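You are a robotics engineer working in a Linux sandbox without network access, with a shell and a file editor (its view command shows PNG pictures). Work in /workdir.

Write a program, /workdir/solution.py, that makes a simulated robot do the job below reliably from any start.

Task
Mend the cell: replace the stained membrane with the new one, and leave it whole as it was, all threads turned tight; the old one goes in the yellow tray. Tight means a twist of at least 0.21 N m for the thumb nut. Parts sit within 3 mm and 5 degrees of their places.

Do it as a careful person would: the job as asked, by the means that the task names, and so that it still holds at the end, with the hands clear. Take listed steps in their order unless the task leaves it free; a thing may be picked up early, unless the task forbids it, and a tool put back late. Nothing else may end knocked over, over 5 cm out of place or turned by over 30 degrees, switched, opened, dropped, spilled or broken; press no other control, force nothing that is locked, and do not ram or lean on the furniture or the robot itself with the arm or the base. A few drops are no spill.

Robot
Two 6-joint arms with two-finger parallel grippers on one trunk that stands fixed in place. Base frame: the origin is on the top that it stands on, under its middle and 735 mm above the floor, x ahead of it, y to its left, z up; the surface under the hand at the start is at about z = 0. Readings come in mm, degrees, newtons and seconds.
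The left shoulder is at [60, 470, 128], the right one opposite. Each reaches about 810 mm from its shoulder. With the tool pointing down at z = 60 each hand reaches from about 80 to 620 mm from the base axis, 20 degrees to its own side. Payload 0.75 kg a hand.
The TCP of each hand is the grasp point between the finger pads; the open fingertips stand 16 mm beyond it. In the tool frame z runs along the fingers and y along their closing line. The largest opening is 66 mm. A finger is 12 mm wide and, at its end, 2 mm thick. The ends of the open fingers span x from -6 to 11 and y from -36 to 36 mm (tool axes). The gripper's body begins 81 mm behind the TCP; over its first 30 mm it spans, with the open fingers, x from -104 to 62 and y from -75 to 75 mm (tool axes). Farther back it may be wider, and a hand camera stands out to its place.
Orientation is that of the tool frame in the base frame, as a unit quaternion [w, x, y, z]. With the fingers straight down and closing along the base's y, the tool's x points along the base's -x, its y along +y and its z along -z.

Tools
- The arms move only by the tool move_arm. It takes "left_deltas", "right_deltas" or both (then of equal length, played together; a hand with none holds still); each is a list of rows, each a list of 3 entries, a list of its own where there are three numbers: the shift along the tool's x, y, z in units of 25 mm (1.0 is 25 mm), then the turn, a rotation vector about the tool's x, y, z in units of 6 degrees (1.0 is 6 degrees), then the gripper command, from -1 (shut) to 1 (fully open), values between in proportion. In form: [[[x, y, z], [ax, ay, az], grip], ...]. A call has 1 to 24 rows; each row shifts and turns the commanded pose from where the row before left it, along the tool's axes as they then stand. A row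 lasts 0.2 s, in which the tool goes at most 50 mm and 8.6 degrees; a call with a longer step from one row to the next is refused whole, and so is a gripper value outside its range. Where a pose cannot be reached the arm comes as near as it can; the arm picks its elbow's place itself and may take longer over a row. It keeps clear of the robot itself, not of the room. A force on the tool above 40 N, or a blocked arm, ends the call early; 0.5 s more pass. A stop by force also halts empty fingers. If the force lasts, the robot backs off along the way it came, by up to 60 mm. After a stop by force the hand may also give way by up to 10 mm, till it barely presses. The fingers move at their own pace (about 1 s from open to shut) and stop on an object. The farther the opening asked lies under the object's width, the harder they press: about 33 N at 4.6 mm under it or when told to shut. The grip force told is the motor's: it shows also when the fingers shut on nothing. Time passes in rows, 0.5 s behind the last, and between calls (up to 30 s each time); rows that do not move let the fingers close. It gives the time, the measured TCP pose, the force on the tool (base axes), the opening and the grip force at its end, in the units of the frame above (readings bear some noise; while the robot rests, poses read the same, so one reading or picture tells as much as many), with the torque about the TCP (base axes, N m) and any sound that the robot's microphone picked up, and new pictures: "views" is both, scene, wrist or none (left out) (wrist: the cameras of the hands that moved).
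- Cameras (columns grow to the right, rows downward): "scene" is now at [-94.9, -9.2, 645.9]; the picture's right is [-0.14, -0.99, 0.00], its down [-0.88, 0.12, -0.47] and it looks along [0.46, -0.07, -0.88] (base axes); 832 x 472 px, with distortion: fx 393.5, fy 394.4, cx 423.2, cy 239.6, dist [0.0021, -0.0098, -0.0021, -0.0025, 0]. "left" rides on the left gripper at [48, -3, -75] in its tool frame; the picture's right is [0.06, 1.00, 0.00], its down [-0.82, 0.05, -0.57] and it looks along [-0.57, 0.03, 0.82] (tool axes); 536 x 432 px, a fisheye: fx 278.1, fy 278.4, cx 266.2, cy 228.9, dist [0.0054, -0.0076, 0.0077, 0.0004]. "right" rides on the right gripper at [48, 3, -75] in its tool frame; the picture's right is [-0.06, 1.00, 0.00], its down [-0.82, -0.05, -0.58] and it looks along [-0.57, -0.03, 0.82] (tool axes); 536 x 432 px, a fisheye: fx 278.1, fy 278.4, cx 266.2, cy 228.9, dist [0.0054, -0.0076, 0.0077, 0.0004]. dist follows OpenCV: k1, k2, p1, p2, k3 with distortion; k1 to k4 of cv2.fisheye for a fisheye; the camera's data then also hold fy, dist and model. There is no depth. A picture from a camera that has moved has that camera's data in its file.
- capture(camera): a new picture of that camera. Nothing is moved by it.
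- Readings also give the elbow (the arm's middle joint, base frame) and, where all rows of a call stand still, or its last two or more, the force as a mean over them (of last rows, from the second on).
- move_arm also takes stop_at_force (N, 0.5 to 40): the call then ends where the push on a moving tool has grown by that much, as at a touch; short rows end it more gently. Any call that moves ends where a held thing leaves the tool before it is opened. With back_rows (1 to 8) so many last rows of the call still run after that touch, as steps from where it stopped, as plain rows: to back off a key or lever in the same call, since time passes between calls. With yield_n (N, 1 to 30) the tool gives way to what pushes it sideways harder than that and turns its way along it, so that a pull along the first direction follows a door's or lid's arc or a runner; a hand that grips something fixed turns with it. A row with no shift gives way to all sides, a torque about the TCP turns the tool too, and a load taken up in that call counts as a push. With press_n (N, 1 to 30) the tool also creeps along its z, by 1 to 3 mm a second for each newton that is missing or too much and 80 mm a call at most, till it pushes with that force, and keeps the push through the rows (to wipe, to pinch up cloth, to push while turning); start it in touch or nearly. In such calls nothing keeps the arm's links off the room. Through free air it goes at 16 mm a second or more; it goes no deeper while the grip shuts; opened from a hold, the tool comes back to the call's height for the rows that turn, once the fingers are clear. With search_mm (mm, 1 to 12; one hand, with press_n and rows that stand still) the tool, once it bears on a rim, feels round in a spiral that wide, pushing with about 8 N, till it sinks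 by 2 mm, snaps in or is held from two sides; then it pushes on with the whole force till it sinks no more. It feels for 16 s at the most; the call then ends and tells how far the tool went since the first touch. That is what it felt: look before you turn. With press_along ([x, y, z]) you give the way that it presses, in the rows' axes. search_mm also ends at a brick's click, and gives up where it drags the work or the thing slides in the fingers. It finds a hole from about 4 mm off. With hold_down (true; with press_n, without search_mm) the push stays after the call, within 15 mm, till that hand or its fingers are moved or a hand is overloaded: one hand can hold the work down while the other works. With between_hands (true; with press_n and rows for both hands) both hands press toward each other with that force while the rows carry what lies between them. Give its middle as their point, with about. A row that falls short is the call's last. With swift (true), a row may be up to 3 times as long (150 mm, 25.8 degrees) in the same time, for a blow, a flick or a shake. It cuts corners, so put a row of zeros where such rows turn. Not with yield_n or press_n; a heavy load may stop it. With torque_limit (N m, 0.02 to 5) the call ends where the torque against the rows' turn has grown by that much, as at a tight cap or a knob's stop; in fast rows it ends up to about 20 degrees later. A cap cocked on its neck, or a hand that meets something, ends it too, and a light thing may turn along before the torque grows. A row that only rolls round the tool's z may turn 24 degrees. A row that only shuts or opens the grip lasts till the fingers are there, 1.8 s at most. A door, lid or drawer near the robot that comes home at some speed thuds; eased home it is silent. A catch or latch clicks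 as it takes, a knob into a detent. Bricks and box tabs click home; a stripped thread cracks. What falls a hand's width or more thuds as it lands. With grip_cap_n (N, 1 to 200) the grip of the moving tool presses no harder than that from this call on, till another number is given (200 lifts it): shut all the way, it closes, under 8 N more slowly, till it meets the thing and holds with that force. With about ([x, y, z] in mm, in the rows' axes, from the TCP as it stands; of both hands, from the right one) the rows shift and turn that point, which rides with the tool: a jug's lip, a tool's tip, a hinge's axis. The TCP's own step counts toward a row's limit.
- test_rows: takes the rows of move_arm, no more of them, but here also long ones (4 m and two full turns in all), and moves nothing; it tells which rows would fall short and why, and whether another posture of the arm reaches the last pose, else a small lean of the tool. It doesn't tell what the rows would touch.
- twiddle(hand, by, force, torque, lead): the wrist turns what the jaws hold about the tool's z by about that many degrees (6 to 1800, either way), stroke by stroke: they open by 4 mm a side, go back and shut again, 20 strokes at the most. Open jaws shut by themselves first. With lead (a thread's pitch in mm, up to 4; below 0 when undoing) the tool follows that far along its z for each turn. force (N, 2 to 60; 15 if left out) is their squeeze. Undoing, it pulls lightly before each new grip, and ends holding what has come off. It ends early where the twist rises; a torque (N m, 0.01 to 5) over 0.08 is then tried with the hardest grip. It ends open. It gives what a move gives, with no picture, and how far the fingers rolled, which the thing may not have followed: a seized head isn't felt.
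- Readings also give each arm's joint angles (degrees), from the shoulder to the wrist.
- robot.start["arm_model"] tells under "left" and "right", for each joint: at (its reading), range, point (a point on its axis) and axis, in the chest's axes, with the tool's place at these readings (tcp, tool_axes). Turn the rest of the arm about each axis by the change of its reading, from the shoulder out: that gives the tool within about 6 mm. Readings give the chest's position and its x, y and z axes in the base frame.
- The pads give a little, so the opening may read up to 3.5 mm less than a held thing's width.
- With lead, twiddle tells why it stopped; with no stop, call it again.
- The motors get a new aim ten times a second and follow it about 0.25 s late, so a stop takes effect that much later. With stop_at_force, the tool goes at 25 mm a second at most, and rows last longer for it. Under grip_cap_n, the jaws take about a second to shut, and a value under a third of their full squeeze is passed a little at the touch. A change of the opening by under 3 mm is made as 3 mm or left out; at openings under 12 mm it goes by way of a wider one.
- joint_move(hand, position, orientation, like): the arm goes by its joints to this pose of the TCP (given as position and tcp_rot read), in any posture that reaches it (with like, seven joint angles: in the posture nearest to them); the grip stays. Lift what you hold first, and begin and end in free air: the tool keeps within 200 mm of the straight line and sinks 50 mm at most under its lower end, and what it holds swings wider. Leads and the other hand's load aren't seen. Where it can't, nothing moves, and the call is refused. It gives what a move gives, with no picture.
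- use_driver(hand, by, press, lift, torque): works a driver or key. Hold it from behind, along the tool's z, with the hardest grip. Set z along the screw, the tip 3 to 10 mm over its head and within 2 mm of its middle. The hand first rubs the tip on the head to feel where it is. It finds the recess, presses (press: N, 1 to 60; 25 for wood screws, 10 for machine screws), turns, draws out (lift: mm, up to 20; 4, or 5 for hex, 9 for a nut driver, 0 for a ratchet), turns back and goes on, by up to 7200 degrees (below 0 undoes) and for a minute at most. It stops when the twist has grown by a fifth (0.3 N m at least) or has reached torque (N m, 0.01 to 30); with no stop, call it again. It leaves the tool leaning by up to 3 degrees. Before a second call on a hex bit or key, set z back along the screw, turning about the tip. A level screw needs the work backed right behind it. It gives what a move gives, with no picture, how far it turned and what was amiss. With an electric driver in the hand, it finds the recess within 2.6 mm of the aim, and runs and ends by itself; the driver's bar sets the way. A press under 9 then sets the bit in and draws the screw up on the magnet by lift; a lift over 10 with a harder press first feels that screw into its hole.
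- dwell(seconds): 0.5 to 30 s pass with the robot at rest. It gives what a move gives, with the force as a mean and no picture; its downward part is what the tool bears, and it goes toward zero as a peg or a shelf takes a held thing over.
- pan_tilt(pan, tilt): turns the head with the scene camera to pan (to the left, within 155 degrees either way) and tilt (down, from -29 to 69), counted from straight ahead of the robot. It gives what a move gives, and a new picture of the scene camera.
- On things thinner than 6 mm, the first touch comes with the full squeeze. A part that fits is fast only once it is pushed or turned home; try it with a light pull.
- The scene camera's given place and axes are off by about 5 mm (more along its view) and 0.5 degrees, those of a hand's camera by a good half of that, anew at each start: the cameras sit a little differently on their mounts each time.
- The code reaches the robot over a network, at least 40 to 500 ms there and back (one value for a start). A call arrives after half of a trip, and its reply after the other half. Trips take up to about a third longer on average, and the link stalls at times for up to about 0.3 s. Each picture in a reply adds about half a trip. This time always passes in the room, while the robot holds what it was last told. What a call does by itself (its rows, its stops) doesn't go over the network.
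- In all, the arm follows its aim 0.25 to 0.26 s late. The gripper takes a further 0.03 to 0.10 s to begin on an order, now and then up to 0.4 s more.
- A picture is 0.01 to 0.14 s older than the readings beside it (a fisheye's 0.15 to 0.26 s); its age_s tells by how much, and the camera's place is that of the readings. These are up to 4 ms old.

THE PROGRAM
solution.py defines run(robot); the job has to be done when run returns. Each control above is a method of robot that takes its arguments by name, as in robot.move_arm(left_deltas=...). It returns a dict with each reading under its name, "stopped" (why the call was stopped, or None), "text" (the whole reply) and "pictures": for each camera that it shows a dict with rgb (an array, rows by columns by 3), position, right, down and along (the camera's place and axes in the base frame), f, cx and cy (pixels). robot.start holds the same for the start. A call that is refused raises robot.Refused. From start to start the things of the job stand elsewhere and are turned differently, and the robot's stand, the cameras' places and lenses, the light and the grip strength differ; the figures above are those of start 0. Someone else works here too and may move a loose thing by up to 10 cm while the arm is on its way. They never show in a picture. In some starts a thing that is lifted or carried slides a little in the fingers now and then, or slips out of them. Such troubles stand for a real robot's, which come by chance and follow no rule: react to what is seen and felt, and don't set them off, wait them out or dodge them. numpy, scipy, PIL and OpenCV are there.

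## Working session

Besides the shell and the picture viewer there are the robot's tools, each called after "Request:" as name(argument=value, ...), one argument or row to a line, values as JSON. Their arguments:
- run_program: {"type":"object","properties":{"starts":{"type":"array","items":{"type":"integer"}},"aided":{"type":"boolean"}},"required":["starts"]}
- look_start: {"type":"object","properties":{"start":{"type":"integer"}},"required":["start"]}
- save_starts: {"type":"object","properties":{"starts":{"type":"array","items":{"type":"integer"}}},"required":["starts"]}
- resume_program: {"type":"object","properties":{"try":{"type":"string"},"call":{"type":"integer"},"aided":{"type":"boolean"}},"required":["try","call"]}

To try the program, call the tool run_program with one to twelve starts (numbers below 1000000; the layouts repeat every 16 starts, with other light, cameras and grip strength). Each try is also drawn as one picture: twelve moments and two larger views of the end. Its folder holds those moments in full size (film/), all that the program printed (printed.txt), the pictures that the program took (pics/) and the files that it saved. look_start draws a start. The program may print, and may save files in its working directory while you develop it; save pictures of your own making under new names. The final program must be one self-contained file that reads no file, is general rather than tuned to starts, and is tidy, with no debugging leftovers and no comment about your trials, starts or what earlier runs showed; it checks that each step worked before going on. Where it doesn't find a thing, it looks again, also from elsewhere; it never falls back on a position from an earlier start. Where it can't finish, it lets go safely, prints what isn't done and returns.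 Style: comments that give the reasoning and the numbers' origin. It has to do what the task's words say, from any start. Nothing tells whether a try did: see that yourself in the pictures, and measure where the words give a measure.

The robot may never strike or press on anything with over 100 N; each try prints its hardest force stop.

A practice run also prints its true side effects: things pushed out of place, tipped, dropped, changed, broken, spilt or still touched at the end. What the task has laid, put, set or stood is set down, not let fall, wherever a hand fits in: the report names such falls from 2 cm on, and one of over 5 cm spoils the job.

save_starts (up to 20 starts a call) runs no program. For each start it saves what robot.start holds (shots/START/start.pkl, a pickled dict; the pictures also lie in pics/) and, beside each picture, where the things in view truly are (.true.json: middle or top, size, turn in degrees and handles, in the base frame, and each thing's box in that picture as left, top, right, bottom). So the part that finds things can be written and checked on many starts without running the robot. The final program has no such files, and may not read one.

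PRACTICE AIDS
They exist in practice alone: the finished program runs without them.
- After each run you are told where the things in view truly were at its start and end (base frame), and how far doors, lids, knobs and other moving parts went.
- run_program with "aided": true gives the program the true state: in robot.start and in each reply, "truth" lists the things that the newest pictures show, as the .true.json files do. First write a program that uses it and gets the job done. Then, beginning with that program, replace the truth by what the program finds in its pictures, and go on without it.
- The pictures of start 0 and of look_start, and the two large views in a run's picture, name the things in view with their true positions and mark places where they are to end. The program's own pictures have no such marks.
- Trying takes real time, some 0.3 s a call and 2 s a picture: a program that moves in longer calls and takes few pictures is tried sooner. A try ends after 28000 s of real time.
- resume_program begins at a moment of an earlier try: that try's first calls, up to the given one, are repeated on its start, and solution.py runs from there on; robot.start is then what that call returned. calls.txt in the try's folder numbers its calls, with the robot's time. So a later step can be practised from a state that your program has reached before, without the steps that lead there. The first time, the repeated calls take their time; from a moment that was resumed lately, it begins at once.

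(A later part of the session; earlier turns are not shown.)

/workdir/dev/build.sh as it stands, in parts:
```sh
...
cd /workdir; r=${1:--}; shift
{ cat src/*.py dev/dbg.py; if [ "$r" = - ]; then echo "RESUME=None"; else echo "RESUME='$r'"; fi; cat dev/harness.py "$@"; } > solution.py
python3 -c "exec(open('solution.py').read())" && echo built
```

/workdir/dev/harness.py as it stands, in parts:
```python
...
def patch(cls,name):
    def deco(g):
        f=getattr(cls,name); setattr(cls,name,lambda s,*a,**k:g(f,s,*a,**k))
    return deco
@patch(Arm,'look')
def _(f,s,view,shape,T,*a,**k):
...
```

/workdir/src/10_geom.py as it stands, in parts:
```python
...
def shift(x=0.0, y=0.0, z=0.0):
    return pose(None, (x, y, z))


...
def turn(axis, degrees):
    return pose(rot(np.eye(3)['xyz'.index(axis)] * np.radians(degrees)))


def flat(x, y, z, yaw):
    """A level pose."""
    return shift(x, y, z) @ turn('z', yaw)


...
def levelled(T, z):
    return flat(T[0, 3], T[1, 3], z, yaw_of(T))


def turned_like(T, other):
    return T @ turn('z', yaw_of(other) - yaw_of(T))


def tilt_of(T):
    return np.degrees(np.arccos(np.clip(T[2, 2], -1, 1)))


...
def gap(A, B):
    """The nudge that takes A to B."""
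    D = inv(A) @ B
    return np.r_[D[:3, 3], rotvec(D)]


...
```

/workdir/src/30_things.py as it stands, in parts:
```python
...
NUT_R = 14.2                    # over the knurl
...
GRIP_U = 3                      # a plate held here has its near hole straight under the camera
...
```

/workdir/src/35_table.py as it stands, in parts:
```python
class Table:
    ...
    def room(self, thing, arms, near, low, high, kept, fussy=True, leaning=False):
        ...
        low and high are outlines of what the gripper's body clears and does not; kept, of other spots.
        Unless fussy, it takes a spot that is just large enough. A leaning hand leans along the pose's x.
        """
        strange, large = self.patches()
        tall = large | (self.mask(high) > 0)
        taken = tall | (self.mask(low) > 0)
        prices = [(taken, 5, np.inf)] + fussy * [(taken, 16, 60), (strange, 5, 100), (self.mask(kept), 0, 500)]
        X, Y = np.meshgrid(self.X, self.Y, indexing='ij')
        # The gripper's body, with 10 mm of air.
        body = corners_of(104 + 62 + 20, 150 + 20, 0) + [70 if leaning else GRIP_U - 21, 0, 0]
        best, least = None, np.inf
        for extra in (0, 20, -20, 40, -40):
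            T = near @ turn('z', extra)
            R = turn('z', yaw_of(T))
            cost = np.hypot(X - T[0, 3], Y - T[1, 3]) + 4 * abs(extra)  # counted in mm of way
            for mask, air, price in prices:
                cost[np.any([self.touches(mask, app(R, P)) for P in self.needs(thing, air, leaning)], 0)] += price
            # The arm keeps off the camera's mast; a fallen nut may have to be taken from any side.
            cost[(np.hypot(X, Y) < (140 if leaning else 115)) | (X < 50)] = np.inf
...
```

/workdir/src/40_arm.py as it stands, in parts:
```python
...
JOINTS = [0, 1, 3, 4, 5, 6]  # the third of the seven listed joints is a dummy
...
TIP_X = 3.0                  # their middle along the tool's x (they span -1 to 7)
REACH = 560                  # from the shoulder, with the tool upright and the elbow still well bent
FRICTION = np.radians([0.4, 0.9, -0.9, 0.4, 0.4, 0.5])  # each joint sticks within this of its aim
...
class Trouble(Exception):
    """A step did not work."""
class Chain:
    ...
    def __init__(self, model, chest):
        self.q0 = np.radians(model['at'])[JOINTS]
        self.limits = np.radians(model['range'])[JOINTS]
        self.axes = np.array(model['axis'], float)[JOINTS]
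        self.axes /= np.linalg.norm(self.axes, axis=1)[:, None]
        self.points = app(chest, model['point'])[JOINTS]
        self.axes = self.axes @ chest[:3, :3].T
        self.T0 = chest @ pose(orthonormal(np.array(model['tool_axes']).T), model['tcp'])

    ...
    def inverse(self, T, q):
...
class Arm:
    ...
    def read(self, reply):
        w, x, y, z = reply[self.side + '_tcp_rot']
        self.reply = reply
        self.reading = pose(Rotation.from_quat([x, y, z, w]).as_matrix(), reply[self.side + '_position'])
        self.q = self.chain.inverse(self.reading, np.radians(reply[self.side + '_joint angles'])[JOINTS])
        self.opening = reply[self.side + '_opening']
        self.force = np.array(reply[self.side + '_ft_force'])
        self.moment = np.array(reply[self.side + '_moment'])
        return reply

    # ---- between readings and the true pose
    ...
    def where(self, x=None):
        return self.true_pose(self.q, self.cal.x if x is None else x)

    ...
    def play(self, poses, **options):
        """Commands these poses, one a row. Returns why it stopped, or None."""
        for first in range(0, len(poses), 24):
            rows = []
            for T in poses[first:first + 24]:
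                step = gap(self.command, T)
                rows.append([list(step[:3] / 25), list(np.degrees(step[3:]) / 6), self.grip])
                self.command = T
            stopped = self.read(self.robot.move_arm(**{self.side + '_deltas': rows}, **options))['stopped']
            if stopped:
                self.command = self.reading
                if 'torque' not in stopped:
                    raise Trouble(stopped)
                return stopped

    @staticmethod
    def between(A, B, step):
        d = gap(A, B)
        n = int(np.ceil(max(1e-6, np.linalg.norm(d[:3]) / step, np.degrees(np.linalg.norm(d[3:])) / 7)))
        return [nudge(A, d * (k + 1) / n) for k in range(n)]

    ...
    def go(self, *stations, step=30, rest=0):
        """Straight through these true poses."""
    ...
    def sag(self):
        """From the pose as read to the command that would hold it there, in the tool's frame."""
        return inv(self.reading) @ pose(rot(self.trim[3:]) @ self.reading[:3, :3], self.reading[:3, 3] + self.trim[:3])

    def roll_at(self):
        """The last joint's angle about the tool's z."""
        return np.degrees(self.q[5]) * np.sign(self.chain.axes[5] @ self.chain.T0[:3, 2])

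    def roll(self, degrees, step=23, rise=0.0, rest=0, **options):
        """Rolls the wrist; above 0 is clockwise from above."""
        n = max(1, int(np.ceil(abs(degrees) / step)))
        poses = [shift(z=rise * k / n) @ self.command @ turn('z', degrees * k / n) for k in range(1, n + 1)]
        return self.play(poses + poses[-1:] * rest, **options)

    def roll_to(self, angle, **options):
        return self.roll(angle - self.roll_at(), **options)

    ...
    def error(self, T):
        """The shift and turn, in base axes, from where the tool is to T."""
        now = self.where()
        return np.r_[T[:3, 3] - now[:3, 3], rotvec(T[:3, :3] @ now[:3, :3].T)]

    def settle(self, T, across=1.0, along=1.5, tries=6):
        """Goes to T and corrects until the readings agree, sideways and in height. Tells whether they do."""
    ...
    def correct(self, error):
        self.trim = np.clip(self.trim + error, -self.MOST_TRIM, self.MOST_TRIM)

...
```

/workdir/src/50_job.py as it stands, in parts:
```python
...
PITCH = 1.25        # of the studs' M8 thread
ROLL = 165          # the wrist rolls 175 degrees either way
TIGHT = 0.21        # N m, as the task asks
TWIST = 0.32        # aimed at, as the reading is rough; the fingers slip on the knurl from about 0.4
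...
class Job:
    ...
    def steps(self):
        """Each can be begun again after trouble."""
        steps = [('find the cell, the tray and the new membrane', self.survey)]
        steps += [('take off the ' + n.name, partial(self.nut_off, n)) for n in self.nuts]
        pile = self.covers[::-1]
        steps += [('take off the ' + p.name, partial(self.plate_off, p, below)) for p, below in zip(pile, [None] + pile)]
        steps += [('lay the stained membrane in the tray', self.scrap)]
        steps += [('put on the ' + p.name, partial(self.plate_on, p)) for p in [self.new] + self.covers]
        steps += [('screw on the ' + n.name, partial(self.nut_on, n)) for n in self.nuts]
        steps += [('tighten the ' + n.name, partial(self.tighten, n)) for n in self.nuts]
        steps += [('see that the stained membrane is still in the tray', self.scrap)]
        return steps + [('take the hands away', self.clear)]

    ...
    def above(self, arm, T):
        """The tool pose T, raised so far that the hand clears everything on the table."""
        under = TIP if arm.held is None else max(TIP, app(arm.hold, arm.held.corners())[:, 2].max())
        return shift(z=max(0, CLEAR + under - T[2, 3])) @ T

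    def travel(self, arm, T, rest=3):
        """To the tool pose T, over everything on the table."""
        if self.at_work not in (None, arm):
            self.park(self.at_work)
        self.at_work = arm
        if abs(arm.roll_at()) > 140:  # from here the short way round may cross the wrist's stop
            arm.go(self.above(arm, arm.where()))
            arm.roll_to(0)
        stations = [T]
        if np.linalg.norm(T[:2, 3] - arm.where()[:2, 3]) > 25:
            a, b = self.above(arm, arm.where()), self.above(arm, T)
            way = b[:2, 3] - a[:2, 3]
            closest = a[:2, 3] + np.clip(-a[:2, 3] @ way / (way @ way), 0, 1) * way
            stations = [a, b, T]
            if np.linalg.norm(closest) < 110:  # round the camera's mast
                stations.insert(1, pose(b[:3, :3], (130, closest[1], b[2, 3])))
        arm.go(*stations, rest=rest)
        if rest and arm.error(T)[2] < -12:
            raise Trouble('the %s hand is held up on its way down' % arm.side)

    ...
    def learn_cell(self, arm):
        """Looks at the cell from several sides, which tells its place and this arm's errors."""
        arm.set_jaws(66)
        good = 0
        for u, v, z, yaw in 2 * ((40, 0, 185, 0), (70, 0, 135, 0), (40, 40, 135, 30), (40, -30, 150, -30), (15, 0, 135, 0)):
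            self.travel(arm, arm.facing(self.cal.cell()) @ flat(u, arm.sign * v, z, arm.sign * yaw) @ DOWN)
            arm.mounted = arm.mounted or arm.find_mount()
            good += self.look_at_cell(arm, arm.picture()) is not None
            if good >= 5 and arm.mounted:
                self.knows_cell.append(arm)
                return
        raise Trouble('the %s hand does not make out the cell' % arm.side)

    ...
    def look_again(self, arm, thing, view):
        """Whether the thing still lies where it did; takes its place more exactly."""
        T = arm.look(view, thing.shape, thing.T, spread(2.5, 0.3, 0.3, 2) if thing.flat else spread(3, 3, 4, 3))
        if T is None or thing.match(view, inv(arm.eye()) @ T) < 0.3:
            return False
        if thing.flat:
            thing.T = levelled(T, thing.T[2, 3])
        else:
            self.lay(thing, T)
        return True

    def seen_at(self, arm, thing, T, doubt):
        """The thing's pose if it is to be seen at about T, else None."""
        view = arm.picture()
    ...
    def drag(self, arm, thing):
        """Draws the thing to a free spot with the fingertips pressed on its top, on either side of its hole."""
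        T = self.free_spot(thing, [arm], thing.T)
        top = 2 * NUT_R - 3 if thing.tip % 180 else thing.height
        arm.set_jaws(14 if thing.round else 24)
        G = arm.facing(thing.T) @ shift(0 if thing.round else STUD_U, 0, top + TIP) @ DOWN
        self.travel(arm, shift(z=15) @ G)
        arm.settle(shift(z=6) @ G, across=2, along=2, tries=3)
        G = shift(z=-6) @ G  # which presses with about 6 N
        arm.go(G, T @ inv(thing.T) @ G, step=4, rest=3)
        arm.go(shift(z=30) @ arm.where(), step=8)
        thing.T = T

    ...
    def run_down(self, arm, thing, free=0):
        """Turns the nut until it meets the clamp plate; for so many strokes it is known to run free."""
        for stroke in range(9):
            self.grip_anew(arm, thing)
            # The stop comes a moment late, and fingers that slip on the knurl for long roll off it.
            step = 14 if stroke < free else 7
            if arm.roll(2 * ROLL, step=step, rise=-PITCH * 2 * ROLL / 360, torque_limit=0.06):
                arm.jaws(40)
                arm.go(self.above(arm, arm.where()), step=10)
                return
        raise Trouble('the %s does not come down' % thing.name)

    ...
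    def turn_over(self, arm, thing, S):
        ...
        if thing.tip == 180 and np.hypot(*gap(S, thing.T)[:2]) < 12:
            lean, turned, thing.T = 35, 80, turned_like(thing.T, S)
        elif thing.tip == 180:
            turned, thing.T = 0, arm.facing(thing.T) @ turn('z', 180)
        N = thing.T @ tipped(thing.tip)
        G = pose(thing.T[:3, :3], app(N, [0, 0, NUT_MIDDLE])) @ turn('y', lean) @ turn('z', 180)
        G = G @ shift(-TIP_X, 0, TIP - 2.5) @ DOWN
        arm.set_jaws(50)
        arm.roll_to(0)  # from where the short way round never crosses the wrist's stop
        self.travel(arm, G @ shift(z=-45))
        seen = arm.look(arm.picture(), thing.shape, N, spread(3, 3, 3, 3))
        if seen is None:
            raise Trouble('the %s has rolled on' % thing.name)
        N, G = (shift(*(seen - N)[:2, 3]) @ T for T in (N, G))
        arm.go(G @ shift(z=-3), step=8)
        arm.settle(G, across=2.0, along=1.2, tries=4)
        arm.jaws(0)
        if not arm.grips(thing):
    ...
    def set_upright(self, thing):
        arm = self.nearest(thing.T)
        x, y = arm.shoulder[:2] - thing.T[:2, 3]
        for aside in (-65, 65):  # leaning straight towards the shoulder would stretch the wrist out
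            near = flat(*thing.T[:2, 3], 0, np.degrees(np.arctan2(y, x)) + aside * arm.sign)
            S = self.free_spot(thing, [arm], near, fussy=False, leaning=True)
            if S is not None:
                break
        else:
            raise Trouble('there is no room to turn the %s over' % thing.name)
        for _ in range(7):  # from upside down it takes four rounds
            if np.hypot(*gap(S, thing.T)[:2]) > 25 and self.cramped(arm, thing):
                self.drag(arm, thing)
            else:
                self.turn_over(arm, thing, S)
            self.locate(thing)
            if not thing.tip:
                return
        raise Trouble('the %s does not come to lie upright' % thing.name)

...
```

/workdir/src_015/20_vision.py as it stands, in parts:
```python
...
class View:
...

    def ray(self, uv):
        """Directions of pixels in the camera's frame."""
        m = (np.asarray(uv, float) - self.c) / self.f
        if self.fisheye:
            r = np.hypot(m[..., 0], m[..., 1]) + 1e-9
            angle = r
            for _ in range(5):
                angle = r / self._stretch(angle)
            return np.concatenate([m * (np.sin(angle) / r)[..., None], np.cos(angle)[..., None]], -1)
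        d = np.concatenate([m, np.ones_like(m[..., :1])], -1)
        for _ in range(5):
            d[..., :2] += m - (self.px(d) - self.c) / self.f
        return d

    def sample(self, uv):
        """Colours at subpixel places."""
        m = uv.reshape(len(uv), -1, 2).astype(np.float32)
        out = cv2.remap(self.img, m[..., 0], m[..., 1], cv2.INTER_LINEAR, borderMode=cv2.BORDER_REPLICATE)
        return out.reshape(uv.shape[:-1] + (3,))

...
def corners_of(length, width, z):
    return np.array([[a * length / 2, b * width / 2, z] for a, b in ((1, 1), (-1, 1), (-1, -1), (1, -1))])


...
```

```bash
cd /workdir; python3 - <<'EOF'
import re
def sub(path, a, b, n=1):
    s=open(path).read(); assert s.count(a)>=1, (path,a); assert n!=1 or s.count(a)==1,(path,a,s.count(a)); open(path,'w').write(s.replace(a,b))
sub('src/40_arm.py','''            stopped = self.read(self.robot.move_arm(**{self.side + '_deltas': rows}, **options))['stopped']
            if stopped:
                self.command = self.reading
                if 'torque' not in stopped:
                    raise Trouble(stopped)
                return stopped
''','''            reply = self.robot.move_arm(**{self.side + '_deltas': rows}, **options)
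            self.read(reply)
            if reply['stopped']:
                self.command = self.reading
                if 'torque' not in reply['stopped']:
                    raise Trouble(reply['stopped'])
                return reply['stopped']
            if 'out of reach' in reply['text']:  # the command then stays where the arm has got to
                self.command = self.reading @ self.sag()
                raise Trouble('the %s hand does not reach that pose' % self.side)
''')
sub('src/40_arm.py','''        self.moment = np.array(reply[self.side + '_moment'])
        return reply
''','''        self.moment = np.array(reply[self.side + '_moment'])
''')
sub('src/40_arm.py','''        self.reply = reply
''','')
sub('src/40_arm.py','''        self.force = np.array(reply[self.side + '_ft_force'])
''','')
sub('src/40_arm.py','''        self.limits = np.radians(model['range'])[JOINTS]
''','')
sub('src/40_arm.py','''    def roll(self, degrees''','''    def winds_up(self, T):
        """Whether the short way round to T is in doubt, or would cross the wrist's stop."""
        q = self.q
        for P in self.between(self.where(), T, 50):
            q = self.chain.inverse(P, q)
        return max(abs(q[5]), np.linalg.norm(gap(self.where(), T)[3:])) > np.radians(ROLL)

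    def roll(self, degrees''')
sub('src/40_arm.py','''                return True
            self.correct(''','''                return True
            if error[2] < -8:  # more than any sag is corrected by, so it stands on something
                break
            self.correct(''')
sub('src/40_arm.py','''REACH = 560 ''','''ROLL = 165                   # the wrist rolls 175 degrees either way
REACH = 560 ''')
sub('src/50_job.py','''ROLL = 165          # the wrist rolls 175 degrees either way
''','')
sub('src/50_job.py','''        if abs(arm.roll_at()) > 140:  # from here the short way round may cross the wrist's stop
''','''        if arm.winds_up(T):
''')
sub('src/50_job.py','''        arm.roll_to(0)  # from where the short way round never crosses the wrist's stop
''','')
sub('src/50_job.py','''            arm.go(self.above(arm, arm.where()), step=10)
            arm.roll_to(0)
''','''            arm.go(self.above(arm, arm.where()), step=10)
''')
sub('src/50_job.py','''        top = 2 * NUT_R - 3 if thing.tip % 180 else thing.height
''','''        top = 2 * NUT_R - 3 if thing.tip % 180 else thing.height
        if thing.round and not thing.tip % 180:  # the fingers then spread along what is in the way
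            thing.T = heading(thing.T, T[:2, 3])
            T = turned_like(T, thing.T)
''')
sub('src/50_job.py','''        arm.settle(shift(z=6) @ G, across=2, along=2, tries=3)
        G = shift''','''        arm.settle(shift(z=6) @ G, across=2, along=2, tries=3)
        if arm.error(G)[2] < -11:
            raise Trouble('the fingers do not get down onto the ' + thing.name)
        G = shift''')
sub('src/50_job.py','''        x, y = arm.shoulder[:2] - thing.T[:2, 3]
''','')
sub('src/50_job.py','''            near = flat(*thing.T[:2, 3], 0, np.degrees(np.arctan2(y, x)) + aside * arm.sign)
''','''            near = heading(levelled(thing.T, 0), arm.shoulder[:2]) @ turn('z', aside * arm.sign)
''')
sub('src/10_geom.py','''def tilt_of(T):''','''def heading(T, point):
    """The level pose T, turned to have its x towards the point."""
    x, y = point - T[:2, 3]
    return flat(*T[:3, 3], np.degrees(np.arctan2(y, x)))


def tilt_of(T):''')
sub('src/35_table.py' if 'gripper\'s body, with 10 mm' in open('src/35_table.py').read() else 'src/30_things.py','''        # The gripper's body, with 10 mm of air.
        body = corners_of(104 + 62 + 20, 150 + 20, 0) + [70 if leaning else GRIP_U - 21, 0, 0]
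''','''        # The gripper's body, with 10 mm of air; leaning, it has to clear the sides of the cell too.
        air, u = (25, 70) if leaning else (10, GRIP_U - 21)
        body = corners_of(104 + 62 + 2 * air, 150 + 2 * air, 0) + [u, 0, 0]
''')
s=open('src/20_vision.py').read()
a=s.index('    def ray(self, uv):'); b=s.index('    def sample(self, uv):')
open('src/20_vision.py','w').write(s[:a]+s[b:])
s=open('dev/harness.py').read()
s=s.replace("@patch(Arm,'look')","""@patch(Arm,'read')
def _(f,s,reply):
    f(s,reply); s.reply=reply; s.force=np.array(reply[s.side+'_ft_force'])
@patch(Arm,'look')""",1)
open('dev/harness.py','w').write(s)
EOF
grep -n "\.ray(" src/*.py dev/harness.py dev/x4.py; python3 dev/lint.py; dev/build.sh 017_start5/ck_f_100.pkl dev/x4.py
```

```text
undefined set()
unused defs set() unused attrs set() unused names {'MOST_TRIM', 'PER_ARM'}
unknown attrs set()
long lines [993, 1115]
built
```

Request:
resume_program(
  try="017_start5",
  call=100,
  aided=true,
)

```text
start 5: the program ran to its end; ended at 615 s after 113 calls; force stops 0; side effects: none; picture: runs/028_start5/film.png
truly, at the start (base frame, mm): new membrane middle [84.0, 194.0, 21.0], turned -127.0 degrees; seal frame middle [260.0, -15.0, 51.0], turned -90.0 degrees; feed spacer middle [260.0, -15.0, 57.0], turned -90.0 degrees; cover block middle [260.0, -15.0, 69.0], turned -90.0 degrees; clamp plate middle [260.0, -15.0, 81.0], turned -90.0 degrees; thumb nut middle [260.0, 37.0, 93.0], turned -90.0 degrees; thumb nut middle [260.0, -67.0, 93.0], turned -90.0 degrees; stained membrane middle [260.0, -15.0, 45.0], turned -90.0 degrees; yellow tray inside top [180.0, -250.0, 4.0], turned -90.0 degrees; cell leaflet middle [424.0, -14.0, 133.0],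 turned -92.0 degrees; tray middle [180.0, -250.0, 14.0], turned -90.0 degrees; model leaflet middle [570.0, -341.0, 133.0], turned 0.0 degrees; membrane rest middle [84.0, 194.0, 9.0], turned -127.0 degrees; oxygen stem middle [332.0, -550.0, 53.0], turned 90.0 degrees; oxygen stem middle [395.0, -550.0, 53.0], turned 90.0 degrees; oxygen stem middle [268.0, -550.0, 53.0], turned 90.0 degrees
truly, at the end (base frame, mm): new membrane middle [84.0, 194.0, 21.0], turned -127.0 degrees; seal frame middle [260.0, -15.0, 51.0], turned -90.0 degrees; feed spacer middle [260.0, -15.0, 57.0], turned -90.0 degrees; cover block middle [260.0, -15.0, 69.0], turned -90.0 degrees; clamp plate middle [260.0, -15.0, 81.0], turned -90.0 degrees; thumb nut middle [157.0, 80.0, 9.0], turned -79.0 degrees; thumb nut middle [260.0, -67.0, 93.0], turned -90.0 degrees; stained membrane middle [260.0, -15.0, 45.0], turned -90.0 degrees; yellow tray inside top [180.0, -250.0, 4.0], turned -90.0 degrees; tray middle [180.0, -250.0, 14.0], turned -90.0 degrees; oxygen stem middle [205.0, -550.0, 53.0], turned 90.0 degrees; oxygen stem middle [268.0, -550.0, 53.0], turned 90.0 degrees; membrane rest middle [84.0, 194.0, 9.0], turned -127.0 degrees; desiccant pot middle [250.0, 520.0, 10.0], turned 175.0 degrees; oxygen stem middle [332.0, -550.0, 53.0], turned 90.0 degrees; oxygen stem middle [395.0, -550.0, 53.0], turned 90.0 degrees
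drag 180 [204.  70.]
turn_over 180 [167.  81.] 114
turn_over 180 [129.  80.] 130
turn_over 90 [127.  87.] 153
turn_over 46 [127.  79.] 170
drag 0 [128.  80.]
[213 615] done
```

```bash
cd /workdir; python3 - <<'EOF'
def sub(path, a, b):
    s=open(path).read(); assert s.count(a)==1, (path,a,s.count(a)); open(path,'w').write(s.replace(a,b))
sub('src/40_arm.py',"  # more than any sag is corrected by, so it stands on something","  # it stands on something")
sub('src/50_job.py',"""        steps += [('take off the ' + p.name, partial(self.plate_off, p, below)) for p, below in zip(pile, [None] + pile)]
""","""        steps += [('take off the ' + p.name, partial(self.plate_off, p, on)) for p, on in zip(pile, [None] + pile)]
""")
sub('src/50_job.py',"""        good = 0
        for u, v, z, yaw in 2 * ((40, 0, 185, 0), (70, 0, 135, 0), (40, 40, 135, 30), (40, -30, 150, -30), (15, 0, 135, 0)):
""","""        views = (40, 0, 185, 0), (70, 0, 135, 0), (40, 40, 135, 30), (40, -30, 150, -30), (15, 0, 135, 0)
        good = 0
        for u, v, z, yaw in 2 * views:
""")
EOF
python3 dev/lint.py; dev/build.sh -
```

```text
undefined set()
unused defs set() unused attrs set() unused names {'MOST_TRIM', 'PER_ARM'}
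unknown attrs set()
long lines []
built
```

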